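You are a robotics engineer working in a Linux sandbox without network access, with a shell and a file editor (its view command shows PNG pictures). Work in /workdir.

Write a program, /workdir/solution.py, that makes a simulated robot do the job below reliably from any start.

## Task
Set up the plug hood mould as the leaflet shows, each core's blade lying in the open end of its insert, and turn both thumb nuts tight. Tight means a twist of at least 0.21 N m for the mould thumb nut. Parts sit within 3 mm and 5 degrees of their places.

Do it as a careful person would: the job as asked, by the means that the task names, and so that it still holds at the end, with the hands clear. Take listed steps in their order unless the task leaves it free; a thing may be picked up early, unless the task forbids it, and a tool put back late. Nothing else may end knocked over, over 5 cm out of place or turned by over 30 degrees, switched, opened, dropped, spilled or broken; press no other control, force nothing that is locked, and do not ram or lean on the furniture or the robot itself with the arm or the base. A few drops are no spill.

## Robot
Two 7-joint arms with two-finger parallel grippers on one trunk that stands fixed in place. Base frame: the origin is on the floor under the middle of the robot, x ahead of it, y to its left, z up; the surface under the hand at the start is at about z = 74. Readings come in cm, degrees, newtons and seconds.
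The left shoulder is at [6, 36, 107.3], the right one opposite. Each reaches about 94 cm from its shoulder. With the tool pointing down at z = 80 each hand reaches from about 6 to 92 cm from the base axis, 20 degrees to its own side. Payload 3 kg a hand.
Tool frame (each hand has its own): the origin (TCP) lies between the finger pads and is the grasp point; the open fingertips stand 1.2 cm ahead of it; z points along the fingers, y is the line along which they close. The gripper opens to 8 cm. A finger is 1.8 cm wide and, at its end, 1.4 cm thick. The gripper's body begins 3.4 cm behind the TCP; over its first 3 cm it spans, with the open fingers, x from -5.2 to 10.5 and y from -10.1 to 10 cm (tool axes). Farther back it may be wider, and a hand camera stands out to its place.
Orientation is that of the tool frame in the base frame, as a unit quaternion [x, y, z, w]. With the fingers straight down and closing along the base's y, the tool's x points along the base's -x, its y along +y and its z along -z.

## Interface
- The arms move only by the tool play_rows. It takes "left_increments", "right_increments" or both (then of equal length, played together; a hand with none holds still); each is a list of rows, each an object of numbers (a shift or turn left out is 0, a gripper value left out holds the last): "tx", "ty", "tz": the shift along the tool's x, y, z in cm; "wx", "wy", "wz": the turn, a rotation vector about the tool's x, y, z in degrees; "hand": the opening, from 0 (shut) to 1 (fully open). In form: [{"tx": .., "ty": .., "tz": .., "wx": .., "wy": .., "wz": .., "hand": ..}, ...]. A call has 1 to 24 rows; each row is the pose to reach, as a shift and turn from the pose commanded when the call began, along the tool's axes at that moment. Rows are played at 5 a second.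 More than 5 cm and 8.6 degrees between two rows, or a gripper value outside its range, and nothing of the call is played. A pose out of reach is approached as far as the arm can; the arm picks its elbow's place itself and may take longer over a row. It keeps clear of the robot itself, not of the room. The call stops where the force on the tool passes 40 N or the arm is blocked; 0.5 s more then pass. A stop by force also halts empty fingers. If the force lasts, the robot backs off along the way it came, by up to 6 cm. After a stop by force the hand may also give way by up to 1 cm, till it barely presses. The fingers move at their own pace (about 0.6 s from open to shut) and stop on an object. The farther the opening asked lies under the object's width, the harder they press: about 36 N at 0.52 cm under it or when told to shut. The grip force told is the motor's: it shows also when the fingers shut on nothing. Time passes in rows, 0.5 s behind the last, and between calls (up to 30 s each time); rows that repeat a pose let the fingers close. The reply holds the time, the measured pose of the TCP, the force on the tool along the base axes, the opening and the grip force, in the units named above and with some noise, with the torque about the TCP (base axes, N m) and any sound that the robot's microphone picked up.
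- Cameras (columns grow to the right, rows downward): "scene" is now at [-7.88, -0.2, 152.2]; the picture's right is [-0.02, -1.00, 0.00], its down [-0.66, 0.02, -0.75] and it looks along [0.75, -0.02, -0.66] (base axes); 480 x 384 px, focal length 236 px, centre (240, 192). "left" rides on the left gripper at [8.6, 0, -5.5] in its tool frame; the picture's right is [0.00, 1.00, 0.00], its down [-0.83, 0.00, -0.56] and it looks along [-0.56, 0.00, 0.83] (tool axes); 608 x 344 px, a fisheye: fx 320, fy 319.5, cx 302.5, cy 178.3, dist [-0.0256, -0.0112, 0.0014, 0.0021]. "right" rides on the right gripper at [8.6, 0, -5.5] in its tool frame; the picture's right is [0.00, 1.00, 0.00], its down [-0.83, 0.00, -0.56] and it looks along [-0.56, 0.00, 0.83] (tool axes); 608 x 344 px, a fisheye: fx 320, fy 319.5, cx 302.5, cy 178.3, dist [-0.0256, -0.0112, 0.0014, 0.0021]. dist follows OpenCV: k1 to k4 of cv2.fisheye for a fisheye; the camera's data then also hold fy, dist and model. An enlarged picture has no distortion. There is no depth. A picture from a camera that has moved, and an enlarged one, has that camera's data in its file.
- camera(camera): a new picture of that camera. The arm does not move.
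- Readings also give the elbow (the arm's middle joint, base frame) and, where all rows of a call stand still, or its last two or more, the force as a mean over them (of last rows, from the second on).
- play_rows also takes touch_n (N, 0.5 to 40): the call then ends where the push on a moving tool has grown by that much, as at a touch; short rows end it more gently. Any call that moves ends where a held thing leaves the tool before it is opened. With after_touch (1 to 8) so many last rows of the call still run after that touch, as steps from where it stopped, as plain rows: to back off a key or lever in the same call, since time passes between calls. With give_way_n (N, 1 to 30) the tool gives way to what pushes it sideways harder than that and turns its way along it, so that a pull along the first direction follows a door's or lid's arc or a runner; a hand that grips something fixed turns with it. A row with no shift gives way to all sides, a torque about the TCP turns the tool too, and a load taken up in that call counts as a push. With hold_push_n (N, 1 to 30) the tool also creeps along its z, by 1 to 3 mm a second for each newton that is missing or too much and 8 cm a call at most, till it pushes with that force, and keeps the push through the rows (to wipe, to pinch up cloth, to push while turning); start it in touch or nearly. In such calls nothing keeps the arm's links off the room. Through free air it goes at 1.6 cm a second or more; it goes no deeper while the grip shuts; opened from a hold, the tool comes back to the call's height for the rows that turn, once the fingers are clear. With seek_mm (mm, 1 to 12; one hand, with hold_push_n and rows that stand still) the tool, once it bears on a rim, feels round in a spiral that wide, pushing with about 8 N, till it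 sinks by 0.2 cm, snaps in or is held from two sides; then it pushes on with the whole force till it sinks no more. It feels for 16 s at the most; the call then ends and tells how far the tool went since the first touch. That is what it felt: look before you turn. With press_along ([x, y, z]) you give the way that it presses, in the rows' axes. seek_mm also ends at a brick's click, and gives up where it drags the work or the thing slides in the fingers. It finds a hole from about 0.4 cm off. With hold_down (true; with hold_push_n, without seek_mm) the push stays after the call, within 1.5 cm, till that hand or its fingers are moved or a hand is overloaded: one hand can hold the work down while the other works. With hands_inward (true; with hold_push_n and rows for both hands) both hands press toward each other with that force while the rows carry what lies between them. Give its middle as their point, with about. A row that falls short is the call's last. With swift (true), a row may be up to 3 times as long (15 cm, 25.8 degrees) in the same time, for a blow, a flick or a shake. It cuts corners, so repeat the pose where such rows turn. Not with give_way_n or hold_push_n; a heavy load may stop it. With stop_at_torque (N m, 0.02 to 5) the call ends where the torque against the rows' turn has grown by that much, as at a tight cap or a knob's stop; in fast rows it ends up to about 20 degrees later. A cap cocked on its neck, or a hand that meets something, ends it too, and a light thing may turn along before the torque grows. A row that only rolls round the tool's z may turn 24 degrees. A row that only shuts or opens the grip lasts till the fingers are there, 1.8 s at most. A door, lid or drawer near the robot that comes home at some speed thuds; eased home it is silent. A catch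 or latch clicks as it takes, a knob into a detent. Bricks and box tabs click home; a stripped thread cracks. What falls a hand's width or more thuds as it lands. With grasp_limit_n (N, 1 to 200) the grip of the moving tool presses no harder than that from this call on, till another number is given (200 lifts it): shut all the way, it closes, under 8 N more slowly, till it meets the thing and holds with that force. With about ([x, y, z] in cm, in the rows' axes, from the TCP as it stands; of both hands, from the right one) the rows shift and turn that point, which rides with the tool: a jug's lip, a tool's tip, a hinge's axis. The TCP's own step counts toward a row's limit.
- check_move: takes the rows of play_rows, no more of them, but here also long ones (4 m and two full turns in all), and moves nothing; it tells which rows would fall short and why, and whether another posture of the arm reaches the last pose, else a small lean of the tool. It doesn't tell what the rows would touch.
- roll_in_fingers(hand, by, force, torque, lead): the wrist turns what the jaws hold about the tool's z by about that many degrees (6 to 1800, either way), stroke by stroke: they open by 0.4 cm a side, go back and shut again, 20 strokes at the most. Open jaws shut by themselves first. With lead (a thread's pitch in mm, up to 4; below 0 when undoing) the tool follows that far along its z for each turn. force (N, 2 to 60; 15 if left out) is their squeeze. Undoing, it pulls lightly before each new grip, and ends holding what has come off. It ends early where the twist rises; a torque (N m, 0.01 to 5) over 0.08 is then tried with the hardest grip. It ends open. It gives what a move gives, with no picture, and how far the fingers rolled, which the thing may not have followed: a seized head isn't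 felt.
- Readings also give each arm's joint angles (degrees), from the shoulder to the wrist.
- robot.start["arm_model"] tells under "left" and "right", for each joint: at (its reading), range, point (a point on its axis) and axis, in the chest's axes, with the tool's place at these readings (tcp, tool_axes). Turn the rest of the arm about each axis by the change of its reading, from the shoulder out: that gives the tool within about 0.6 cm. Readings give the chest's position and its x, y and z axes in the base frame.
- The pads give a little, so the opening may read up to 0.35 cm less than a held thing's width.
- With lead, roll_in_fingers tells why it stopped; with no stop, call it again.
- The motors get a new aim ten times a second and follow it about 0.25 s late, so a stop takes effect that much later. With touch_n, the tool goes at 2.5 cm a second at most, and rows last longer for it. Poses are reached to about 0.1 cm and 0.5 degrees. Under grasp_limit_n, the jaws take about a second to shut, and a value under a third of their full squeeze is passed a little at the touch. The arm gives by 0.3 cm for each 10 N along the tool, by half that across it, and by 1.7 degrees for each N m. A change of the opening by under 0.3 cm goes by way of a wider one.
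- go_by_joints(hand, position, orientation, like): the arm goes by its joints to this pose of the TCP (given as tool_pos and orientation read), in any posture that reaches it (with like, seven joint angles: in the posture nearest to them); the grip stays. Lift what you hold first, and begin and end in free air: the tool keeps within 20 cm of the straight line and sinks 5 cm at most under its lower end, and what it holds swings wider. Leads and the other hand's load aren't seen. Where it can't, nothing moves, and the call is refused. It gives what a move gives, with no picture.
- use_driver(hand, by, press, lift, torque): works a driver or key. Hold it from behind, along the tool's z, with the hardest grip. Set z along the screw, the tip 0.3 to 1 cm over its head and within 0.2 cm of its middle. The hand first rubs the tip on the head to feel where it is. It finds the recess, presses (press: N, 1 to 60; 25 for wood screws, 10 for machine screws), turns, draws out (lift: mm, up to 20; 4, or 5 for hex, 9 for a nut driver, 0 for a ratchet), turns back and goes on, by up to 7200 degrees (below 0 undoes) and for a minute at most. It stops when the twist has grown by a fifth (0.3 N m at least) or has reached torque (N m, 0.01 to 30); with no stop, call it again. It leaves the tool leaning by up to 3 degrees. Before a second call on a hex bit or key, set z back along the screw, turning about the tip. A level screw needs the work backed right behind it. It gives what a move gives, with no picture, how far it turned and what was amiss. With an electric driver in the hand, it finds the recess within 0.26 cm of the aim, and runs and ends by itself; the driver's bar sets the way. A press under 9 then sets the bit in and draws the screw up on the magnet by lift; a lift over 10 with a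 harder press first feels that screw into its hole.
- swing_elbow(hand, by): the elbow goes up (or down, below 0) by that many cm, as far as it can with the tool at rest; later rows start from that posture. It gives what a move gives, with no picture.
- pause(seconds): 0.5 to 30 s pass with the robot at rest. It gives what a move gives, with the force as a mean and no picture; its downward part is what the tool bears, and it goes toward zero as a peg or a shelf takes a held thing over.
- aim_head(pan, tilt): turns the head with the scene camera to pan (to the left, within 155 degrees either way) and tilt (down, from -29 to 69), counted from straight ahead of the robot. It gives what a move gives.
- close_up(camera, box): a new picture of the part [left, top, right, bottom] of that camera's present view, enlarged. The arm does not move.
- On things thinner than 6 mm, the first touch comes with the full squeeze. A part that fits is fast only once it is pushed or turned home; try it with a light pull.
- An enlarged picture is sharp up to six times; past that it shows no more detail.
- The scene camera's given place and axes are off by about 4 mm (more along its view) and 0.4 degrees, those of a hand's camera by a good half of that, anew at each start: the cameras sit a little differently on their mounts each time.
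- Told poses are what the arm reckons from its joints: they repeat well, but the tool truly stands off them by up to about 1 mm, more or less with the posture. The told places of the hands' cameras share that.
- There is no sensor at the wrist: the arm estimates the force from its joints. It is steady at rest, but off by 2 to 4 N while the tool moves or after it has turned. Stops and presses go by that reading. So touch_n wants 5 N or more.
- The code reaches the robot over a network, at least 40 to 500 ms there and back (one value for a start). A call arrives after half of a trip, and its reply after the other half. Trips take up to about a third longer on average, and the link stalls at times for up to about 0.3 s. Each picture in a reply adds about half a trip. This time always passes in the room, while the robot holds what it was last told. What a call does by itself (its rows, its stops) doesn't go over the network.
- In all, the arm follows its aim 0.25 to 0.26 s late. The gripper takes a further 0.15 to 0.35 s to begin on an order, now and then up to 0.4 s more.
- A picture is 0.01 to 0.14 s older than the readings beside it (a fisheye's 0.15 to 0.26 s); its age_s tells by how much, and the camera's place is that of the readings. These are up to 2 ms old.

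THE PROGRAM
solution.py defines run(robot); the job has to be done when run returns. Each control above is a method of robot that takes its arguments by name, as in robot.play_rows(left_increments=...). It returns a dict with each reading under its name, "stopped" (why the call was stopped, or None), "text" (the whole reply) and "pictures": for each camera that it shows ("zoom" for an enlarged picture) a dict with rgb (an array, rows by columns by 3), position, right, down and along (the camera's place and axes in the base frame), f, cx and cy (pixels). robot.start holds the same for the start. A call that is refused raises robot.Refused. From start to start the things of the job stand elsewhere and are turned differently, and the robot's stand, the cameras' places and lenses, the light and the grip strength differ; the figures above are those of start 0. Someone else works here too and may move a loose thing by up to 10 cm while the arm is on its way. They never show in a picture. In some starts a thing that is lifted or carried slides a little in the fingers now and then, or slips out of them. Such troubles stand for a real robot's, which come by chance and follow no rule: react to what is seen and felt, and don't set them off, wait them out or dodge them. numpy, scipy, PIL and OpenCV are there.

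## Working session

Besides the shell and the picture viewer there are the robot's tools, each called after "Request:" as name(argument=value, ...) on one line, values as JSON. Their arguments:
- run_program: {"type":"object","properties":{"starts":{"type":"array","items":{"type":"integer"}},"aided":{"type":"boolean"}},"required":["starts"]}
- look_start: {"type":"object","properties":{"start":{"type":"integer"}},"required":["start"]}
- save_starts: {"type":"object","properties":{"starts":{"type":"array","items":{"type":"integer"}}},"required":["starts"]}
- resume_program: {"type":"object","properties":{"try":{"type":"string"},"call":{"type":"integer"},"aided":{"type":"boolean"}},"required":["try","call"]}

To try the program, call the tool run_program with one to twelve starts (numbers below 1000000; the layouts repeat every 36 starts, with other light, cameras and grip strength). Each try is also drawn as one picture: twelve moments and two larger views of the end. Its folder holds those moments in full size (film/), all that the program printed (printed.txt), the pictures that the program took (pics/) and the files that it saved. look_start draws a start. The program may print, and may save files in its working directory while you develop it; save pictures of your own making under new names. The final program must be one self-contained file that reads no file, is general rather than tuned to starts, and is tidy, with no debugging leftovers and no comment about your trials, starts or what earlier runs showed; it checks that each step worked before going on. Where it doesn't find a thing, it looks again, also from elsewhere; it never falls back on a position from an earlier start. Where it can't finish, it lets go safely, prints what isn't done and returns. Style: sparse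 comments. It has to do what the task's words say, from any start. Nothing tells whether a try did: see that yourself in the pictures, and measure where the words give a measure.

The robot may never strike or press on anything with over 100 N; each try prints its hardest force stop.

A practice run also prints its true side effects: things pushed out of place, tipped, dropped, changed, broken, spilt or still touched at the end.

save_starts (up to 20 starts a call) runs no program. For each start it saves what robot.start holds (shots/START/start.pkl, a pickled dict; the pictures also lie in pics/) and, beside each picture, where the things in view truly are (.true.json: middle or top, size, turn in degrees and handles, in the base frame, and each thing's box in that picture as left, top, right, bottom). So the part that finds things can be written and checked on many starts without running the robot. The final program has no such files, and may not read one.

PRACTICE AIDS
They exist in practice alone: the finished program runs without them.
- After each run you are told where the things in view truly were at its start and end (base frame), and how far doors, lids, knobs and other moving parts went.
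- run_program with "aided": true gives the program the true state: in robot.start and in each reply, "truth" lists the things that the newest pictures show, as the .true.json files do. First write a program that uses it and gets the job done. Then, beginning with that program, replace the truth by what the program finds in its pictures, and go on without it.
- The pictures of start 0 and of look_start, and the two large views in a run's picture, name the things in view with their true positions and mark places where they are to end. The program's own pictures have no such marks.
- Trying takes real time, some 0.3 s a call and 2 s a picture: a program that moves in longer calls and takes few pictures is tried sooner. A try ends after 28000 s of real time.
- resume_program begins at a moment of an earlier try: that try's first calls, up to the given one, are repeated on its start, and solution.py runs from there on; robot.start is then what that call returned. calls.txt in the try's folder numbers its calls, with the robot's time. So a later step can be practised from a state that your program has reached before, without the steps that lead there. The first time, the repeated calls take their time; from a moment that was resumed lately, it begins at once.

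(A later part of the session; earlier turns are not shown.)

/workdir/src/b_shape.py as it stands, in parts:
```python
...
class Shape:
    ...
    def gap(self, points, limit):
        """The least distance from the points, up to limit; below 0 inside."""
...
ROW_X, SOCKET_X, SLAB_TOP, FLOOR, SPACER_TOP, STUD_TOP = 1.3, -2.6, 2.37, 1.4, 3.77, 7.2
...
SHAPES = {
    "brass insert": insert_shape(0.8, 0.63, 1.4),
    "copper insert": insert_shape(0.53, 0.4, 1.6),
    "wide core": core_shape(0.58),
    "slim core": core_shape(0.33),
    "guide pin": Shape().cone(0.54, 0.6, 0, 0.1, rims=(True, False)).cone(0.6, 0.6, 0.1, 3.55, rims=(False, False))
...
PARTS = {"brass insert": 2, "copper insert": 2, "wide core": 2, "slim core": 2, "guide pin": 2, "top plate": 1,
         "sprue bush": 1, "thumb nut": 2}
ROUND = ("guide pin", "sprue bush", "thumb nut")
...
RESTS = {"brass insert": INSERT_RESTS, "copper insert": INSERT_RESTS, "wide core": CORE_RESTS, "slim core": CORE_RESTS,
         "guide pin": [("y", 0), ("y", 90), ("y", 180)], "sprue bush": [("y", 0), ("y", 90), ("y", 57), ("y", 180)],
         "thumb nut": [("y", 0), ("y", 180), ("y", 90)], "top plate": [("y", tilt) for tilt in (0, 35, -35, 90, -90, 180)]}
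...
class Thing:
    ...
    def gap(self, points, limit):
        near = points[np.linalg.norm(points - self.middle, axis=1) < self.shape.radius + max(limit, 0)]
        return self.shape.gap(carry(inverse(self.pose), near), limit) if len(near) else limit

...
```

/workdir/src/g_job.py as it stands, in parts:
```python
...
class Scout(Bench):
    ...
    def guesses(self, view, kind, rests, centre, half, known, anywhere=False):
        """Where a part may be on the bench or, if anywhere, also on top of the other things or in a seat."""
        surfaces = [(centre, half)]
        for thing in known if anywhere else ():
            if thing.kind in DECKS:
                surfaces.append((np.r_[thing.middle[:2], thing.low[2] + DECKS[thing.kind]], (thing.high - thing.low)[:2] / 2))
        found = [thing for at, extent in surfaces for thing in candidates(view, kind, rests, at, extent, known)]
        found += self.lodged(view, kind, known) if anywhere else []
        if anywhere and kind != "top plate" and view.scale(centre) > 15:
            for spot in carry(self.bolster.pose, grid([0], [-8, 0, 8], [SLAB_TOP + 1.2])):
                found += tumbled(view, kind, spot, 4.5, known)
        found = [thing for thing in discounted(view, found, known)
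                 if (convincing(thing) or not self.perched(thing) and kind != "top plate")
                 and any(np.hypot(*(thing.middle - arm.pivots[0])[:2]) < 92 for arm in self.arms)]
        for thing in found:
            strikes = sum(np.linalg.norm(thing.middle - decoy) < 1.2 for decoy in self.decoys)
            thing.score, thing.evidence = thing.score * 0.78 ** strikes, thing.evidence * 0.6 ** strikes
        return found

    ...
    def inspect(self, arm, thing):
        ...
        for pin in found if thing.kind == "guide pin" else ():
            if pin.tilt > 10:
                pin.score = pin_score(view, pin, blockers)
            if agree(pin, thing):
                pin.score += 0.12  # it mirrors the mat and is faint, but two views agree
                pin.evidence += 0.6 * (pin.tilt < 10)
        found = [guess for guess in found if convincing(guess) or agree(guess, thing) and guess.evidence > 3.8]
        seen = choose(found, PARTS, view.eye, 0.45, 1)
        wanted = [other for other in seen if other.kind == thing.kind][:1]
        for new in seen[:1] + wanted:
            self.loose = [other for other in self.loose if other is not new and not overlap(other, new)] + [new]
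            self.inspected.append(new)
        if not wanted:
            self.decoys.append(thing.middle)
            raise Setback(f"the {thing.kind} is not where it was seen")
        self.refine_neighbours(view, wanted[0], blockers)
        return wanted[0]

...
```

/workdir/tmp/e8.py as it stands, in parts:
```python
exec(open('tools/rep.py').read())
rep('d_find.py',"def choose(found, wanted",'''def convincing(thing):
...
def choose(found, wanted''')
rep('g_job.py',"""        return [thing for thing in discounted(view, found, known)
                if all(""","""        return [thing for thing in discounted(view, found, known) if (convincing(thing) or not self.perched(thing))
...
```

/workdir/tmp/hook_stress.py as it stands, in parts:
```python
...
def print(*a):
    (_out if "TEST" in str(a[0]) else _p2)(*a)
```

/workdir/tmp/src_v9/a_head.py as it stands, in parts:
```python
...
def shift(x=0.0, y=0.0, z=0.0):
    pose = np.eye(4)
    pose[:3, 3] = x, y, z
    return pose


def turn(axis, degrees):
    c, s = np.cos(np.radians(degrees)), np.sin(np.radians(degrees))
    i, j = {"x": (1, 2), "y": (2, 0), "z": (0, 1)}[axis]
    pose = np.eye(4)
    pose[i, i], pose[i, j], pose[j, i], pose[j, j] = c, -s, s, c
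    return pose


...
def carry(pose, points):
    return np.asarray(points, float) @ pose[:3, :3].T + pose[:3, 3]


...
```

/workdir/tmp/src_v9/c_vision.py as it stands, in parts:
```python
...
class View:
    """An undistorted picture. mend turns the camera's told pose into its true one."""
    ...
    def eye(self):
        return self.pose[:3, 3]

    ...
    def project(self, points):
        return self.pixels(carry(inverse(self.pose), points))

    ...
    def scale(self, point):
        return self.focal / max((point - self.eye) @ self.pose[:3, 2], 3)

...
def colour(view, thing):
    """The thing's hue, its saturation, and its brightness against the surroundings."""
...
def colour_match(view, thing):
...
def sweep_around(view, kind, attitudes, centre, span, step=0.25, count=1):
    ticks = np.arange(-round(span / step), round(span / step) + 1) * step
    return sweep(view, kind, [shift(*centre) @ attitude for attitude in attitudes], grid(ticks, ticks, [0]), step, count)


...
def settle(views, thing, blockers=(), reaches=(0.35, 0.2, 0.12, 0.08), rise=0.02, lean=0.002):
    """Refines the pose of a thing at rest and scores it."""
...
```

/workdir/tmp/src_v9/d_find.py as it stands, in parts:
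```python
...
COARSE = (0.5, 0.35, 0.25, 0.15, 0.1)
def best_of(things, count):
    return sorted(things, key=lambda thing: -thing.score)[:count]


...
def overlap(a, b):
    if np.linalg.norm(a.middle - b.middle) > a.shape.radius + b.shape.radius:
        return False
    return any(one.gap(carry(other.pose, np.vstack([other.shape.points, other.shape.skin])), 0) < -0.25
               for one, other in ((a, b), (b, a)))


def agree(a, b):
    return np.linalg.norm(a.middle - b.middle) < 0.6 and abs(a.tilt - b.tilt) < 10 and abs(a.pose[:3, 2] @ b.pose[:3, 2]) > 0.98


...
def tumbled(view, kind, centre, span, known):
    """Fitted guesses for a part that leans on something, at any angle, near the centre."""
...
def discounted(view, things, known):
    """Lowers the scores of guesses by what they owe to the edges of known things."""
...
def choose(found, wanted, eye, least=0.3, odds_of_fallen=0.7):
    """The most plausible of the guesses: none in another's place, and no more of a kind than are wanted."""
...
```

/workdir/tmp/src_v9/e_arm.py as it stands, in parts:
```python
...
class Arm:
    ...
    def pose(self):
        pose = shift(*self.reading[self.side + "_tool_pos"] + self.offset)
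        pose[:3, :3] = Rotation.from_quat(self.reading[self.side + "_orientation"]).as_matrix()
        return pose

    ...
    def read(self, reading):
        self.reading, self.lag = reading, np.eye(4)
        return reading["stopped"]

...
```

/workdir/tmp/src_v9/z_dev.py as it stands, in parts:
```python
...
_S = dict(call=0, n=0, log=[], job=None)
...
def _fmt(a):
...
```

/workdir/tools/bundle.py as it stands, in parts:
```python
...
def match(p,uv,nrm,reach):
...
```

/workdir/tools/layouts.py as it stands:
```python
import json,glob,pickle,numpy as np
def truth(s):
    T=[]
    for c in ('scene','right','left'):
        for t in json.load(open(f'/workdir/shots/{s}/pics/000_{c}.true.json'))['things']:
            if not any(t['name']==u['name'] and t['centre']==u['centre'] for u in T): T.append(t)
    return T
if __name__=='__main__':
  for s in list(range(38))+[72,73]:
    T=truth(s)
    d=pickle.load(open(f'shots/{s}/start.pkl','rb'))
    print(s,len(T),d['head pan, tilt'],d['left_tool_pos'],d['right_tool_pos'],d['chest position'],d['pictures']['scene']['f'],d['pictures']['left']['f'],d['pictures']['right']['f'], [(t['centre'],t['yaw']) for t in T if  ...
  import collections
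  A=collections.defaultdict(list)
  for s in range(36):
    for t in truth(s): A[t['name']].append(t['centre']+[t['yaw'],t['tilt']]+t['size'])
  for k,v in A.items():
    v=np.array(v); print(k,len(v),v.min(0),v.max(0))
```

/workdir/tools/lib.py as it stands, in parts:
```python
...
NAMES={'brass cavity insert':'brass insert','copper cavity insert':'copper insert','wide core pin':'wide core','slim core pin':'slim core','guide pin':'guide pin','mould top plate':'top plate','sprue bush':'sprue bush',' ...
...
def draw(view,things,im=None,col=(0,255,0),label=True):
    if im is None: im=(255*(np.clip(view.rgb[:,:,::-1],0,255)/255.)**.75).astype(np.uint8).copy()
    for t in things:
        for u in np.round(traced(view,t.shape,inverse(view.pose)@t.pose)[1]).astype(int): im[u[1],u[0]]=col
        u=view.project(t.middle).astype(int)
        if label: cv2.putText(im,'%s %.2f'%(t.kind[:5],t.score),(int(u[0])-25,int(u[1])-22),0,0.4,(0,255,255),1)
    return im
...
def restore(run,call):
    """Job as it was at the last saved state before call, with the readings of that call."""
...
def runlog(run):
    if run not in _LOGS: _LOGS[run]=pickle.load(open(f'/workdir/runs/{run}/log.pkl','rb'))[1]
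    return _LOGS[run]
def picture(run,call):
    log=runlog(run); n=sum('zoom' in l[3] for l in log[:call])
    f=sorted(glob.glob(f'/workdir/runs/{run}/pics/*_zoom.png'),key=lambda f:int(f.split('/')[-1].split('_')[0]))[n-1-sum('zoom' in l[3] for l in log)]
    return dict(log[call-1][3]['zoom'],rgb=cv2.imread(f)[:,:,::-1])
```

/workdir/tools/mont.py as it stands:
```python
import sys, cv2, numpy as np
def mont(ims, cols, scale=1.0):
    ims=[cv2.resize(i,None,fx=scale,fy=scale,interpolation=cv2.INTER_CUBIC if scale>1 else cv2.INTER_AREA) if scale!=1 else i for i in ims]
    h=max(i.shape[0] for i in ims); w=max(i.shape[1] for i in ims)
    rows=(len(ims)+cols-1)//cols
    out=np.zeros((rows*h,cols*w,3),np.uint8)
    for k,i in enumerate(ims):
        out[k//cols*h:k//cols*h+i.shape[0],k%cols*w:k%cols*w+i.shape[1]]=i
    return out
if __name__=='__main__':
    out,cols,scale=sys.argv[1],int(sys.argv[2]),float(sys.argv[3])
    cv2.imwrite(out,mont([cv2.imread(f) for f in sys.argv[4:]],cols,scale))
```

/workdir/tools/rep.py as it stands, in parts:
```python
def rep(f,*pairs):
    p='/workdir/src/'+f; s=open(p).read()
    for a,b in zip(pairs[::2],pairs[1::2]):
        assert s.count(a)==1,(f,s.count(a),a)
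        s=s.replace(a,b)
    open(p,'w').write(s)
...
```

View /workdir/tmp/p.png

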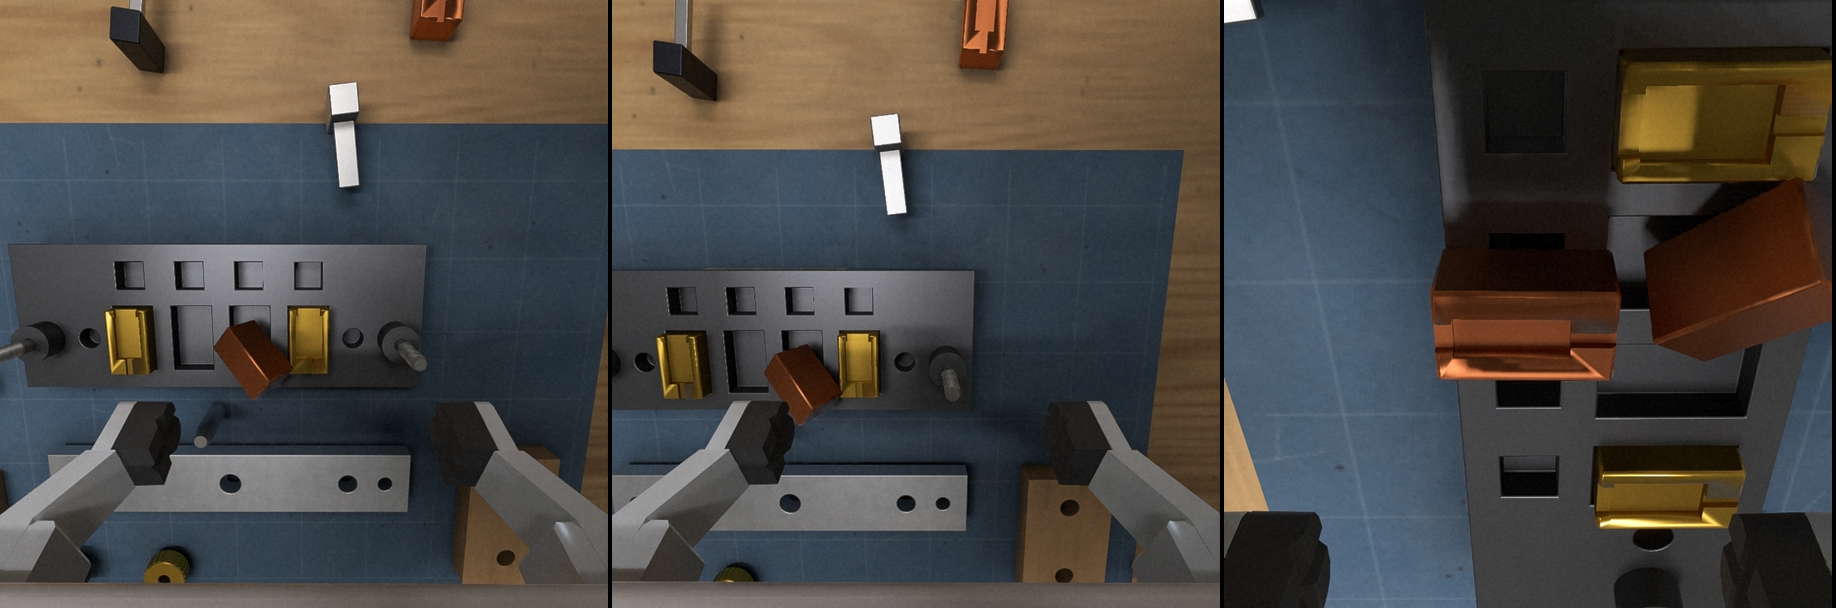

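```bash
cd /workdir && cat > tmp/q.py <<'E'
exec(open('tools/lib.py').read())
run,call,kind,side=sys.argv[1],int(sys.argv[2]),sys.argv[3],None
log=runlog(run); j=restore(run,call); arm=j.arms[log[call-1][1]['camera']=='right']
_S['truth']=log[call-1][2].get('truth')
print([(t['name'],t['centre'],t['yaw'],t['tilt']) for t in _S['truth'] if kind.split()[0] in t['name']])
p=picture(run,call); view=View(dict(p,position=p['position']+arm.offset),arm.mend)
known=j.standing+[t for t in j.loose if t.kind!=kind]+arm.jaws
centre=carry(j.bolster.pose,(0,float(sys.argv[4]),SLAB_TOP+1.2))
attitudes = []
for tilt in range(15, 180, 15):
    spins = [0] if kind in ROUND else np.linspace(0, 360, 4 * round(5 * np.sin(np.radians(tilt))), endpoint=False)
    attitudes += [turn("z", yaw) @ turn("y", tilt) @ turn("z", spin) @ shift(*-SHAPES[kind].middle) for yaw in range(0, 360, 15) for spin in spins]
rough = [thing for first in range(5) for thing in sweep_around(view, kind, attitudes[first::5], centre, 4.5, 0.3, 8)]
for t in best_of(rough,8): print('rough',_fmt(t),colour(view,t),colour_match(view,t))
for thing in rough: thing.score *= colour_match(view, thing)
R=best_of(discounted(view, rough, known), 16)
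for t in R[:6]: print('R',_fmt(t))
found = [settle([view], thing, known, COARSE, 0.5, 0.15) for thing in R]
for t in best_of(found,6): print('F',_fmt(t),colour(view,t),min(o.gap(carry(t.pose,t.shape.corners),1) for o in known),[o.kind for o in known if overlap(t,o)])
T=tumbled(view,kind,centre,4.5,known)
for t in best_of(T,4): print('T',_fmt(t))
T=discounted(view,T,known)
for t in best_of(T,4): print('D',_fmt(t))
cv2.imwrite('tmp/p.png',cv2.resize(draw(view,best_of(found,1),label=False),None,fx=1.5,fy=1.5))
E
python3 tmp/q.py 031_start237 83 "copper insert" 0;  python3 tmp/q.py 031_start237 85 "copper insert" 0
```

```text
[('copper cavity insert', [65.2, 1.1, 77.5], 93.0, 112), ('copper cavity insert', [44.4, 11.8, 75.0], -93.0, 0)]
rough copper insert[64.23 -5.47 77.55] h5 t75 s0.93 e0.0 {WRONG -0.97 -6.57 0.05 h0 T112} (np.float32(40.438168), np.float32(0.722365), np.float32(1.6882459)) 0.4
rough copper insert[64.23 -5.47 77.55] h-0 t90 s0.91 e0.0 {WRONG -0.97 -6.57 0.05 h0 T112} (np.float32(50.500095), np.float32(0.7531995), np.float32(0.6216998)) 0.4
rough copper insert[63.93 -5.47 77.55] h-0 t75 s0.90 e0.0 {WRONG -1.27 -6.57 0.05 h0 T112} (np.float32(40.927578), np.float32(0.7101454), np.float32(1.760593)) 0.4
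rough copper insert[65.43  1.13 77.55] h40 t105 s0.90 e0.0 {0.23 0.03 0.05 h0 T112} (np.float32(21.11214), np.float32(0.76550156), np.float32(1.0760891)) 1.0
rough copper insert[64.23 -5.47 77.55] h180 t15 s0.90 e0.0 {WRONG -0.97 -6.57 0.05 h-3 T112} (np.float32(40.644077), np.float32(0.7490037), np.float32(1.2932189)) 0.4
rough copper insert[65.43  1.13 77.55] h40 t75 s0.88 e0.0 {WRONG 0.23 0.03 0.05 h0 T112} (np.float32(21.65752), np.float32(0.8876259), np.float32(0.62683225)) 1.0
rough copper insert[65.43  1.13 77.55] h-139 t150 s0.87 e0.0 {WRONG 0.23 0.03 0.05 h0 T112} (np.float32(16.061247), np.float32(0.8391017), np.float32(0.7308632)) 1.0
rough copper insert[63.93 -2.47 77.55] h155 t60 s0.87 e0.0 {WRONG -1.27 -3.57 0.05 h0 T112} (np.float32(222.77098), np.float32(0.04954955), np.float32(1.1087207)) 0.4
R copper insert[65.43  1.13 77.55] h40 t105 s0.90 e0.0 {0.23 0.03 0.05 h0 T112}
R copper insert[65.43  1.13 77.55] h40 t75 s0.88 e0.0 {WRONG 0.23 0.03 0.05 h0 T112}
R copper insert[65.43  1.13 77.55] h-139 t150 s0.87 e0.0 {WRONG 0.23 0.03 0.05 h0 T112}
R copper insert[64.83  2.63 77.55] h120 t90 s0.80 e0.0 {WRONG -0.37 1.53 0.05 h0 T112}
R copper insert[65.43  1.13 77.55] h45 t105 s0.79 e-0.1 {0.23 0.03 0.05 h0 T112}
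R copper insert[60.03 -2.17 77.55] h-39 t105 s0.30 e-0.2 {WRONG -5.17 -3.27 0.05 h0 T112}
F copper insert[65.26  1.2  77.44] h43 t111 s0.74 e8.8 {0.06 0.10 -0.06 h0 T112} (np.float32(19.756742), np.float32(0.76284796), np.float32(0.9424958)) -1.0602722789667012 ['bolster']
F copper insert[65.24  1.19 77.46] h42 t69 s0.61 e7.0 {WRONG 0.04 0.09 -0.04 h0 T112} (np.float32(21.58592), np.float32(0.89925116), np.float32(0.53385425)) -1.024461279221677 ['bolster']
F copper insert[65.25  1.14 77.47] h-138 t143 s0.61 e7.7 {WRONG 0.05 0.04 -0.03 h0 T112} (np.float32(20.569021), np.float32(0.8954161), np.float32(0.54956913)) -0.9828217468436349 ['bolster']
F copper insert[65.25  1.2  77.47] h39 t112 s0.60 e6.2 {0.05 0.10 -0.03 h0 T112} (np.float32(20.445435), np.float32(0.76187783), np.float32(0.92095846)) -0.7695733813987231 ['bolster']
F copper insert[63.88 -4.01 77.05] h-177 t7 s0.39 e3.7 {WRONG -1.32 -5.11 -0.45 h-0 T112} (np.float32(26.04052), np.float32(0.6332835), np.float32(0.3409985)) -0.6101791724729764 ['bolster']
F copper insert[63.76 -5.19 78.47] h136 t114 s0.20 e1.2 {WRONG -1.44 -6.29 0.97 h0 T112} (np.float32(39.656666), np.float32(0.82014537), np.float32(0.2807281)) -0.4277208086225044 ['bolster', 'brass insert']
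T copper insert[65.26  1.2  77.44] h-137 t111 s0.74 e9.0 {0.06 0.10 -0.06 h0 T112}
T copper insert[65.26  1.2  77.44] h43 t111 s0.74 e8.8 {0.06 0.10 -0.06 h0 T112}
T copper insert[65.26  1.2  77.44] h43 t111 s0.74 e8.8 {0.06 0.10 -0.06 h0 T112}
T copper insert[65.26  1.2  77.44] h-137 t111 s0.74 e8.9 {0.06 0.10 -0.06 h0 T112}
D copper insert[65.26  1.2  77.44] h-137 t111 s0.74 e9.0 {0.06 0.10 -0.06 h0 T112}
D copper insert[65.26  1.2  77.44] h43 t111 s0.74 e8.8 {0.06 0.10 -0.06 h0 T112}
D copper insert[65.26  1.2  77.44] h43 t111 s0.74 e8.8 {0.06 0.10 -0.06 h0 T112}
D copper insert[65.26  1.2  77.44] h-137 t111 s0.74 e8.9 {0.06 0.10 -0.06 h0 T112}
[('copper cavity insert', [65.2, 1.1, 77.5], 93.0, 112), ('copper cavity insert', [44.4, 11.8, 75.0], -93.0, 0)]
rough copper insert[63.63 -5.47 77.55] h-39 t105 s0.91 e0.0 {WRONG -1.57 -6.57 0.05 h0 T112} (np.float32(58.527042), np.float32(0.64542484), np.float32(0.6350744)) 0.4
rough copper insert[63.93 -5.47 77.55] h-176 t30 s0.89 e0.0 {WRONG -1.27 -6.57 0.05 h0 T112} (np.float32(38.740715), np.float32(0.71336794), np.float32(1.063924)) 0.4
rough copper insert[63.93 -5.47 77.55] h5 t75 s0.89 e0.0 {WRONG -1.27 -6.57 0.05 h0 T112} (np.float32(40.211987), np.float32(0.7571096), np.float32(1.5597278)) 0.4
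rough copper insert[63.93 -5.47 77.55] h4 t30 s0.86 e0.0 {WRONG -1.27 -6.57 0.05 h0 T112} (np.float32(38.740715), np.float32(0.71336794), np.float32(1.063924)) 0.4
rough copper insert[64.53 -5.47 77.55] h-168 t120 s0.86 e0.0 {WRONG -0.67 -6.57 0.05 h0 T112} (np.float32(35.052162), np.float32(0.8482933), np.float32(0.3772505)) 0.4
rough copper insert[65.43  1.13 77.55] h41 t150 s0.86 e0.0 {WRONG 0.23 0.03 0.05 h0 T112} (np.float32(20.867147), np.float32(0.8484515), np.float32(0.65066266)) 1.0
rough copper insert[65.43  1.13 77.55] h-139 t150 s0.86 e0.0 {WRONG 0.23 0.03 0.05 h0 T112} (np.float32(20.867147), np.float32(0.8484515), np.float32(0.65066266)) 1.0
rough copper insert[63.93 -5.47 77.55] h180 t120 s0.85 e0.0 {WRONG -1.27 -6.57 0.05 h0 T112} (np.float32(37.049538), np.float32(0.86941135), np.float32(0.33414087)) 0.4
R copper insert[65.43  1.13 77.55] h41 t150 s0.86 e0.0 {WRONG 0.23 0.03 0.05 h0 T112}
R copper insert[65.43  1.13 77.55] h-139 t150 s0.86 e0.0 {WRONG 0.23 0.03 0.05 h0 T112}
R copper insert[65.13  1.13 77.55] h-150 t150 s0.85 e0.0 {WRONG -0.07 0.03 0.05 h0 T112}
R copper insert[65.43  1.13 77.55] h30 t150 s0.85 e0.0 {WRONG 0.23 0.03 0.05 h0 T112}
R copper insert[64.83  1.73 77.55] h27 t120 s0.80 e-0.4 {WRONG -0.37 0.63 0.05 h0 T112}
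R copper insert[64.83  1.73 77.55] h-153 t120 s0.79 e-0.4 {WRONG -0.37 0.63 0.05 h0 T112}
F copper insert[65.09  1.21 77.82] h41 t145 s0.54 e5.6 {WRONG -0.11 0.11 0.32 h0 T112} (np.float32(20.438683), np.float32(0.87029773), np.float32(0.67724186)) -0.6142729869211734 ['bolster']
F copper insert[65.09  1.2  77.82] h-139 t145 s0.53 e5.5 {WRONG -0.11 0.10 0.32 h0 T112} (np.float32(20.392838), np.float32(0.87027353), np.float32(0.6750489)) -0.6171814730408527 ['bolster']
F copper insert[64.97  1.27 77.95] h-145 t147 s0.49 e4.1 {WRONG -0.23 0.17 0.45 h0 T112} (np.float32(20.052631), np.float32(0.85825545), np.float32(0.63928306)) -0.14524362176437355 []
F copper insert[64.73  1.71 77.61] h-155 t118 s0.45 e3.9 {WRONG -0.47 0.61 0.11 h0 T112} (np.float32(19.63707), np.float32(0.85561335), np.float32(0.58826923)) -0.3143198844184325 ['bolster']
F copper insert[65.08  1.24 77.78] h33 t147 s0.40 e3.1 {WRONG -0.12 0.14 0.28 h0 T112} (np.float32(21.290674), np.float32(0.8651015), np.float32(0.6377476)) -0.1528229279364779 []
F copper insert[64.52  2.51 78.06] h-66 t88 s0.34 e1.0 {WRONG -0.68 1.41 0.56 h0 T112} (np.float32(20.633547), np.float32(0.84139776), np.float32(0.6828204)) -0.6578520686721645 ['bolster', 'brass insert']
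T copper insert[65.06  1.23 77.88] h-139 t145 s0.55 e5.7 {WRONG -0.14 0.13 0.38 h0 T112}
T copper insert[65.06  1.23 77.88] h41 t145 s0.55 e5.8 {WRONG -0.14 0.13 0.38 h0 T112}
T copper insert[65.09  1.21 77.82] h41 t145 s0.54 e5.6 {WRONG -0.11 0.11 0.32 h0 T112}
T copper insert[65.09  1.2  77.82] h-139 t145 s0.53 e5.5 {WRONG -0.11 0.10 0.32 h0 T112}
D copper insert[65.06  1.23 77.88] h-139 t145 s0.55 e5.7 {WRONG -0.14 0.13 0.38 h0 T112}
D copper insert[65.06  1.23 77.88] h41 t145 s0.55 e5.8 {WRONG -0.14 0.13 0.38 h0 T112}
D copper insert[65.09  1.21 77.82] h41 t145 s0.54 e5.6 {WRONG -0.11 0.11 0.32 h0 T112}
D copper insert[65.09  1.2  77.82] h-139 t145 s0.53 e5.5 {WRONG -0.11 0.10 0.32 h0 T112}
```

```bash
cd /workdir && cat > tmp/e.py <<'E'
exec(open('tools/rep.py').read())
rep('g_job.py','view.scale(centre) > 15','np.linalg.norm(view.eye - self.bolster.middle) < 40',
'''        wanted = [other for other in seen if other.kind == thing.kind][:1]
''','''        wanted = sorted((new for new in seen if new.kind == thing.kind), key=lambda new: any(agree(new, old) for old in self.loose))[:1]
''')
E
python3 tmp/e.py; for s in 238 240 241 243; do cat runs/031_start$s/printed.txt; done; cat tmp/insp.py tmp/insp_sum.py; cat tmp/sv_all.py
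```

```text
#35 brass insert: the brass insert is not where it was seen
#162 copper insert: the copper insert is not where it was seen
#172 copper insert: no copper insert is within reach
#181 copper insert: the copper insert is not where it was seen
#198 copper insert: the copper insert is not where it was seen
#211 copper insert: the copper insert is not where it was seen
#229 copper insert: the copper insert is not where it was seen
#239 copper insert: no copper insert is within reach
#288 copper insert: the copper insert is not where it was seen
#301 copper insert: the copper insert is not where it was seen
#353 copper insert: no copper insert is within reach
#355 Not done: copper insert, wide core, wide core, slim core, slim core, guide pin, guide pin,
#355 END calls 355 cpu 384 real 1873
#188 wide core: the wide core is not in the fingers
#379 sprue bush: the sprue bush is not where it was seen
#446 sprue bush: the sprue bush is not where it was seen
#456 sprue bush: no sprue bush is within reach
#520 sprue bush: the sprue bush is not where it was seen
#533 sprue bush: the sprue bush is not where it was seen
#598 sprue bush: no sprue bush is in sight
#609 sprue bush: the sprue bush is not where it was seen
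#810 thumb nut: no thumb nut is in sight
#819 thumb nut: no thumb nut is within reach
#825 thumb nut: no thumb nut is within reach
#871 thumb nut: no thumb nut is within reach
#918 thumb nut: no thumb nut is in sight
#926 thumb nut: no thumb nut is within reach
#932 thumb nut: no thumb nut is within reach
#978 thumb nut: no thumb nut is within reach
#1027 thumb nut: no thumb nut is in sight
#1035 thumb nut: no thumb nut is within reach
#1035 Not done: thumb nut
#1035 END calls 1035 cpu 857 real 3710
#76 copper insert: stopped in row 5 (left hand): the held thing left the tool; the commanded p
#169 wide core: the wide core is not in the fingers
#259 guide pin: no guide pin is within reach
#336 guide pin: the guide pin has slid in the fingers
#398 guide pin: the guide pin has slid in the fingers
#484 guide pin: the guide pin has slid in the fingers
#524 guide pin: the guide pin sits badly in the fingers
#591 guide pin: the guide pin has slid in the fingers
#655 guide pin: the guide pin has slid in the fingers
#720 guide pin: the guide pin has slid in the fingers
#796 guide pin: the guide pin has slid in the fingers
#806 Not done: guide pin, guide pin, top plate, sprue bush, thumb nut, thumb nut
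#806 END calls 806 cpu 306 real 2488
#125 brass insert: the brass insert is not in the fingers
#235 copper insert: no copper insert is in sight
#285 copper insert: no copper insert is in sight
#334 copper insert: no copper insert is in sight
#383 copper insert: no copper insert is in sight
#432 copper insert: no copper insert is in sight
#481 copper insert: no copper insert is in sight
#529 copper insert: no copper insert is in sight
#577 copper insert: no copper insert is in sight
#625 copper insert: no copper insert is in sight
#674 copper insert: no copper insert is in sight
#677 Not done: copper insert, wide core, wide core, slim core, slim core, guide pin, guide pin,
#677 END calls 677 cpu 584 real 2867
# replays every inspect offline
exec(open('tools/lib.py').read())
import re
out=[]
for run in [r[5:] for p in sys.argv[2].split(',') for r in sorted(glob.glob('runs/%s*'%p))][int(sys.argv[1])::2]:
    for l in open(f'runs/{run}/trace.txt'):
        m=re.match(r'#(\d+) (?:!! )?inspect (\w+) ([a-z ]+)\[(.*?)\] h(\S+) t(\S+) ',l)
        if not m: continue
        c=int(m[1]); kind=m[3]
        old='none' if '!!' in l else 'wrong' if 'WRONG' in l.split('->')[1] else 'ok'
        if old=='ok' and 'WRONG' not in l and kind!='guide pin' and float(m[6])<10 and c%4: continue
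        j=restore(run,c-1); arm=j.arms[m[2]=='right']; p=picture(run,c); _S['truth']=j.log[c-1][2].get('truth')
        arm.look=lambda *a: View(dict(p,position=p['position']+arm.offset),arm.mend)
        mid=np.array(m[4].split(),float); thing=min(j.loose,key=lambda t:np.linalg.norm(t.middle-mid)+9*(t.kind!=kind))
        if np.linalg.norm(thing.middle-mid)>.3:
            if np.linalg.norm(thing.middle-mid)<5: j.loose.remove(thing)
            thing=Thing(kind,shift(*mid)@turn('z',float(m[5]))@turn('y',float(m[6]))@shift(*-SHAPES[kind].middle)); j.loose.append(thing)
        t0=time.time()
        try: r=j.inspect(arm,thing); txt=_fmt(r); new='wrong' if 'WRONG' in txt else 'ok'
        except Setback: new,txt,r='none','',None
        near=min([np.linalg.norm(mid-t['centre']) for t in _S['truth'] or [] if NAMES.get(t['name'])==kind],default=99)
        out.append((run,c,kind,old,new,r.score if r else 0,near,time.time()-t0,txt))
pickle.dump(out,open('tmp/insp%s.pkl'%sys.argv[1],'wb'))
import pickle,numpy as np,collections
O=sum((pickle.load(open('/workdir/tmp/insp%d.pkl'%i,'rb')) for i in(0,1)),[])
print(collections.Counter(o[3:5] for o in O),'max t',max(o[7] for o in O))
print({k:np.percentile([o[5] for o in O if o[2]==k and o[4]=='ok'],[0,10]).round(2).tolist() for k in {o[2] for o in O}})
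for o in O:
    if o[4]=='wrong' or o[4]=='none' and o[6]<3 or o[4]=='ok' and o[3]!='ok': print(o[0][4:],o[1],o[3],'->',o[4],'near %.1f'%o[6],o[8] or o[2])
__name__='x'
exec(open('tmp/sv.py').read())
runs=[r[5:] for p in sys.argv[1].split(',') for r in sorted(glob.glob('runs/%s_*'%p))][int(sys.argv[2])::2]
for run in runs:
    s=int(run.split('start')[1]); j=restore(run,40); j.loose=[]; j.done=[]
    pic=stitch([picture(run,c) for c in overviews(run)[0]]); view=View(pic,j.head_mend)
    centre,found=carry(j.bolster.pose,(-2,0,0)),[]
    for kind in PARTS:
        found+=j.guesses(view,kind,RESTS[kind][:2 if kind in("guide pin","sprue bush") else 1],centre,(36,42),j.standing)
    T=true_things(s); ok=lambda g:any(k==g.kind and np.linalg.norm(g.middle-c)<1.0 for k,c,_,_ in T)
    G=choose(found,PARTS,view.eye); A=choose(found,{k:4 for k in PARTS},view.eye)
    rank=lambda t:t.evidence*t.score*(1 if t.tilt<10 else .7)
    out=[]
    for kind in PARTS:
        t=[rank(g) for g in A if g.kind==kind and ok(g)]; f=[rank(g) for g in A if g.kind==kind and not ok(g)]
        if len(t)<sum(k==kind for k,*_ in T) or f and max(f)>.6*min(t,default=0): out.append('%s T%s F%s'%(kind.split()[0],np.round(t,1),np.round(f,1)))
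    br=[colour(view,g)[:2] for g in G if ok(g) and g.kind in('brass insert','thumb nut')]
    print(s,sum(map(ok,G)),'minsat %.2f'%min(b[1] for b in br),' | '.join(out),flush=True)
```

```bash
cd /workdir && cat > tmp/srch.py <<'E'
# replays the looks of every search offline
exec(open('tools/lib.py').read())
import re
for run in [r[5:] for p in sys.argv[2].split(',') for r in sorted(glob.glob('runs/%s*'%p))][int(sys.argv[1])::2]:
    L=open(f'runs/{run}/trace.txt').read().split('\n'); looks=[]; seen=set()
    for l in L:
        m=re.match(r'#(\d+) (?:!! )?(look|inspect|search|survey) ?([a-z ]*)',l)
        if not m: continue
        if m[2]=='look': looks.append(int(m[1]))
        elif m[2]!='search': looks=[]
        else:
            kind=m[3].strip()
            for c in looks:
                j=restore(run,c); arm=j.arms[j.log[c-1][1]['camera']=='right']; p=picture(run,c)
                _S['truth']=T=j.log[c-1][2].get('truth') or []
                view=View(dict(p,position=p['position']+arm.offset),arm.mend)
                a=(arm.pose@arm.mount)[:3,2]; spot=view.eye+a*(j.level-view.eye[2])/a[2]
                mine=[t for t in T if NAMES.get(t['name'])==kind]
                j.loose=[t for t in j.loose if t.kind!=kind or any(np.linalg.norm(t.middle-u['centre'])<.6 for u in mine)]
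                lost=[t for t in mine if not any(np.linalg.norm(u.middle-t['centre'])<.6 for u in j.loose+j.seated) and np.abs(t['centre']-spot)[:2].max()<12]
                key=(kind,tuple(np.round(spot/4)),tuple(tuple(np.round(t['centre'])) for t in lost))
                if key in seen: continue
                seen.add(key); t0=time.time()
                G=j.guesses(view,kind,RESTS[kind],spot,(12,12),j.standing+j.loose+arm.jaws,True)
                f=choose(G,PARTS,view.eye,0.4)[:1]
                if f or lost: print(run[4:],c,kind,[(t['centre'],t['tilt']) for t in lost],'->',_fmt(f[0])[len(kind):] if f else 'NONE '+_fmt(best_of(G,1)),'%.0fs'%(time.time()-t0),flush=True)
            looks=[]
E
export OMP_NUM_THREADS=1; (timeout 560 python3 tmp/srch.py 0 031 > tmp/o0 2>&1 & timeout 560 python3 tmp/srch.py 1 031 > tmp/o1 2>&1; wait); cat tmp/o0 tmp/o1 | cut -c1-220
```

```text
start234 88 brass insert [] -> [64.36 -4.95 78.96] h17 t115 s0.44 e6.5 {WRONG 0.06 1.45 2.56 h0 T0} 6s
start234 267 slim core [([62.2, -2.8, 77.0], 0)] -> NONE [slim core[51.01 -0.8  75.  ] h-93 t26 s0.10 e0.2 {WRONG -11.19 2.00 -2.00 h0 T0}] 6s
start234 329 guide pin [([55.2, -0.4, 74.6], 90)] -> NONE [guide pin[55.19 -0.18 74.59] h-156 t90 s0.22 e-0.1 {-0.01 0.22 -0.01 h0 T90}] 2s
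start234 331 guide pin [([55.2, -0.4, 74.6], 90)] -> NONE [guide pin[55.57 -0.42 74.59] h25 t90 s0.30 e0.7 {0.37 -0.02 -0.01 h0 T90}] 2s
start234 388 guide pin [([55.2, -0.4, 74.6], 90)] -> [64.88 -5.05 78.25] h0 t77 s0.45 e2.6 {WRONG 0.58 4.15 0.75 h0 T0} 2s
start234 392 guide pin [] -> [88.04 -2.29 74.59] h-90 t90 s0.41 e2.7 {WRONG 23.74 6.91 -2.91 h0 T0} 2s
start234 426 guide pin [([55.2, -0.4, 74.6], 90)] -> [55.45 -0.29 74.59] h-156 t90 s0.53 e3.1 {0.25 0.11 -0.01 h0 T90} 2s
start234 434 guide pin [] -> [65.43 -4.59 78.12] h179 t90 s0.50 e2.5 {WRONG 1.13 4.61 0.62 h0 T0} 2s
start234 439 guide pin [] -> [ 80.9  -39.46  79.05] h180 t0 s0.88 e1.6 {WRONG 16.60 -30.26 1.55 h0 T0} 1s
start238 248 copper insert [([68.5, -7.6, 75.2], 90)] -> [68.49 -7.67 75.  ] h91 t180 s0.78 e5.1 {WRONG -0.01 -0.07 -0.20 h0 T90} 5s
start238 250 copper insert [([68.5, -7.6, 75.2], 90)] -> [68.54 -7.58 75.2 ] h-89 t90 s0.52 e2.1 {0.04 0.02 -0.00 h0 T90} 6s
start238 252 copper insert [([68.5, -7.6, 75.2], 90)] -> [68.6  -7.63 75.19] h91 t90 s0.60 e3.7 {0.10 -0.03 -0.01 h0 T90} 4s
start238 285 copper insert [] -> [ 85.5  -49.15  75.2 ] h-28 t90 s0.79 e2.4 {WRONG 21.20 -36.35 -1.20 h0 T0} 3s
start240 392 sprue bush [([64.4, -1.4, 79.8], 29)] -> NONE [sprue bush[69.16  8.98 75.18] h-4 t57 s0.13 e0.2 {WRONG 4.76 10.38 -4.62 h0 T29}] 2s
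start240 397 sprue bush [([64.4, -1.4, 79.8], 29)] -> NONE [sprue bush[60.69 13.34 75.17] h-0 t0 s0.05 e-0.8 {WRONG -3.71 14.74 -4.63 h0 T29}] 2s
start240 402 sprue bush [([64.4, -1.4, 79.8], 29)] -> NONE [sprue bush[ 50.31 -10.5   75.34] h179 t90 s0.04 e-0.8 {WRONG -14.09 -9.10 -4.46 h0 T29}] 2s
start240 567 sprue bush [] -> [63.73 -1.2  80.18] h-50 t57 s0.48 e5.7 {WRONG -0.67 0.20 0.38 h0 T29} 2s
start242 107 copper insert [([64.7, 1.6, 77.4], 39)] -> [64.66  1.69 77.62] h-157 t157 s0.58 e6.7 {WRONG -0.04 0.09 0.22 h0 T39} 6s
start242 109 copper insert [([64.7, 1.6, 77.4], 39)] -> [64.59  1.71 77.69] h-157 t137 s0.61 e7.7 {WRONG -0.11 0.11 0.29 h0 T39} 5s
start242 114 copper insert [([64.7, 1.6, 77.4], 39)] -> [64.43  1.34 77.2 ] h29 t21 s0.56 e8.6 {WRONG -0.27 -0.26 -0.20 h0 T39} 6s
start242 124 copper insert [] -> [64.76  0.97 78.12] h30 t115 s0.57 e8.5 {WRONG 0.06 -0.63 0.72 h0 T39} 5s
start244 104 copper insert [([69.3, 7.3, 77.3], 41)] -> [69.27  7.26 77.18] h-11 t40 s0.64 e10.7 {-0.03 -0.04 -0.12 h0 T41} 6s
start244 109 copper insert [([69.3, 7.3, 77.3], 41)] -> [69.29  7.29 77.29] h-12 t42 s0.59 e8.8 {-0.01 -0.01 -0.01 h0 T41} 5s
start244 114 copper insert [([69.3, 7.3, 77.3], 41)] -> [68.95  7.3  77.21] h-176 t33 s0.52 e7.2 {-0.35 -0.00 -0.09 h0 T41} 5s
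start244 124 copper insert [] -> [69.48  7.76 77.51] h-3 t17 s0.58 e9.3 {WRONG 0.18 0.46 0.21 h-4 T41} 4s
start244 382 slim core [([67.2, 10.8, 77.0], 0)] -> [66.98 10.71 77.62] h-0 t4 s0.46 e5.5 {WRONG -0.22 -0.09 0.62 h-0 T0} 6s
start237 83 copper insert [([65.2, 1.1, 77.5], 112)] -> [65.26  1.2  77.44] h-137 t111 s0.74 e9.0 {0.06 0.10 -0.06 h0 T112} 6s
start237 85 copper insert [([65.2, 1.1, 77.5], 112)] -> [65.06  1.23 77.88] h41 t145 s0.55 e5.8 {WRONG -0.14 0.13 0.38 h0 T112} 5s
start237 90 copper insert [([65.2, 1.1, 77.5], 112)] -> [65.5   1.08 77.33] h43 t83 s0.68 e7.9 {WRONG 0.30 -0.02 -0.17 h0 T112} 6s
start237 95 copper insert [([65.2, 1.1, 77.5], 112)] -> [65.17  1.15 77.48] h44 t110 s0.78 e10.9 {-0.03 0.05 -0.02 h0 T112} 5s
start237 102 copper insert [] -> [64.96  1.01 77.49] h50 t62 s0.81 e13.7 {WRONG -0.24 -0.09 -0.01 h0 T112} 5s
start237 165 copper insert [([65.2, 1.1, 77.5], 110)] -> [65.13  1.15 77.56] h-138 t110 s0.74 e8.3 {-0.07 0.05 0.06 h0 T110} 6s
start239 180 wide core [([62.2, -7.6, 77.2], 90)] -> [60.38 -7.56 77.45] h-31 t82 s0.67 e6.3 {WRONG -1.82 0.04 0.25 h0 T90} 6s
start239 638 thumb nut [([64.3, 9.8, 80.6], 0)] -> NONE [thumb nut[60.68 13.2  74.73] h0 t0 s0.05 e-0.5 {WRONG -3.62 3.40 -5.87 h0 T0}] 2s
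start239 640 thumb nut [([64.3, 9.8, 80.6], 0)] -> NONE [thumb nut[50.54 10.79 75.45] h-177 t90 s0.05 e-0.6 {WRONG -13.76 0.99 -5.15 h0 T0}] 2s
start239 642 thumb nut [] -> [64.11  9.96 79.73] h-0 t0 s0.67 e6.4 {WRONG -0.19 0.16 -0.87 h0 T0} 2s
start241 125 copper insert [([64.3, 0.8, 76.4], 0)] -> [63.95  0.7  77.39] h-0 t0 s0.59 e8.5 {WRONG -0.35 -0.10 0.99 h1 T0} 6s
start241 255 guide pin [([64.3, -8.1, 77.7], 47)] -> [64.21 -4.92 77.36] h-0 t75 s0.54 e2.6 {WRONG -0.09 3.18 -0.34 h0 T47} 2s
start241 257 guide pin [([64.3, -8.1, 77.7], 47)] -> [64.33 -8.19 77.61] h-90 t46 s0.65 e3.8 {0.03 -0.09 -0.09 h0 T47} 2s
start241 259 guide pin [] -> [64.29  2.8  77.82] h-5 t87 s0.63 e3.0 {WRONG -0.01 10.90 0.12 h0 T47} 2s
start241 359 guide pin [] -> [64.32 -8.37 77.78] h88 t71 s0.43 e2.5 {WRONG 0.02 -0.27 0.08 h0 T45} 2s
start241 370 guide pin [([45.1, -2.4, 76.1], 0)] -> [45.09 -2.55 76.09] h-180 t0 s0.62 e3.0 {-0.01 -0.15 -0.01 h0 T0} 1s
start241 380 guide pin [] -> [ 81.47 -40.22  79.06] h-180 t0 s0.81 e1.6 {WRONG 17.17 -32.12 1.36 h0 T45} 1s
start241 741 guide pin [([64.3, -8.1, 77.7], 45)] -> [64.3  -8.23 77.63] h90 t47 s0.66 e4.0 {0.00 -0.13 -0.07 h0 T45} 2s
start243 181 copper insert [([63.5, 11.6, 77.4], 36)] -> [63.11 11.37 78.61] h136 t80 s0.47 e7.0 {WRONG -0.39 -0.23 1.21 h0 T36} 6s
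start243 183 copper insert [([63.5, 11.6, 77.4], 36)] -> NONE [copper insert[67.06 23.95 74.99] h-26 t180 s0.11 e0.5 {WRONG -2.34 -11.65 -0.01 h0 T0}] 5s
start243 185 copper insert [([63.5, 11.6, 77.4], 36)] -> [63.5  11.49 77.68] h-37 t42 s0.64 e12.7 {-0.00 -0.11 0.28 h0 T36} 5s
start243 494 copper insert [([63.5, 11.6, 77.4], 36)] -> NONE [copper insert[67.02 24.   74.99] h-24 t180 s0.11 e0.4 {WRONG 3.52 12.40 -2.41 h0 T36}] 6s
```

```bash
cd /workdir && cat > tmp/mv.py <<'E'
exec(open('tools/lib.py').read())
CASES=[('031_start237','copper insert',(83,85,90,95,102)),('031_start242','copper insert',(107,109,114,124)),('031_start244','copper insert',(104,109,114,124)),
('031_start243','copper insert',(181,183,185)),('031_start240','sprue bush',(392,397,402)),('031_start241','guide pin',(255,257,259)),('031_start238','copper insert',(248,250,252))]
def getview(run,c):
    j=restore(run,c); arm=j.arms[j.log[c-1][1]['camera']=='right']; p=picture(run,c)
    _S['truth']=j.log[c-1][2].get('truth') or []
    v=View(dict(p,position=p['position']+arm.offset),arm.mend); v.jaws=arm.jaws
    return j,arm,v
if __name__=='__main__':
    ims=[]
    for run,kind,calls in CASES:
        j,arm,v=getview(run,calls[0]); 
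        t=max([t for t in _S['truth'] if NAMES.get(t['name'])==kind],key=lambda t:t['tilt'])
        row=[]
        for c in calls[:3]:
            j,arm,v=getview(run,c); u=v.project(np.array(t['centre'])).astype(int)+100
            im=np.pad(draw(v,[]),((100,100),(100,100),(0,0)))
            u=np.clip(u,80,np.array(im.shape[1::-1])-80)
            row.append(cv2.resize(im[u[1]-80:u[1]+80,u[0]-80:u[0]+80],None,fx=1.6,fy=1.6))
        ims.append(np.vstack(row))
    cv2.imwrite('tmp/p.png',np.hstack(ims))
E
python3 tmp/mv.py
```

```text
(no output)
```

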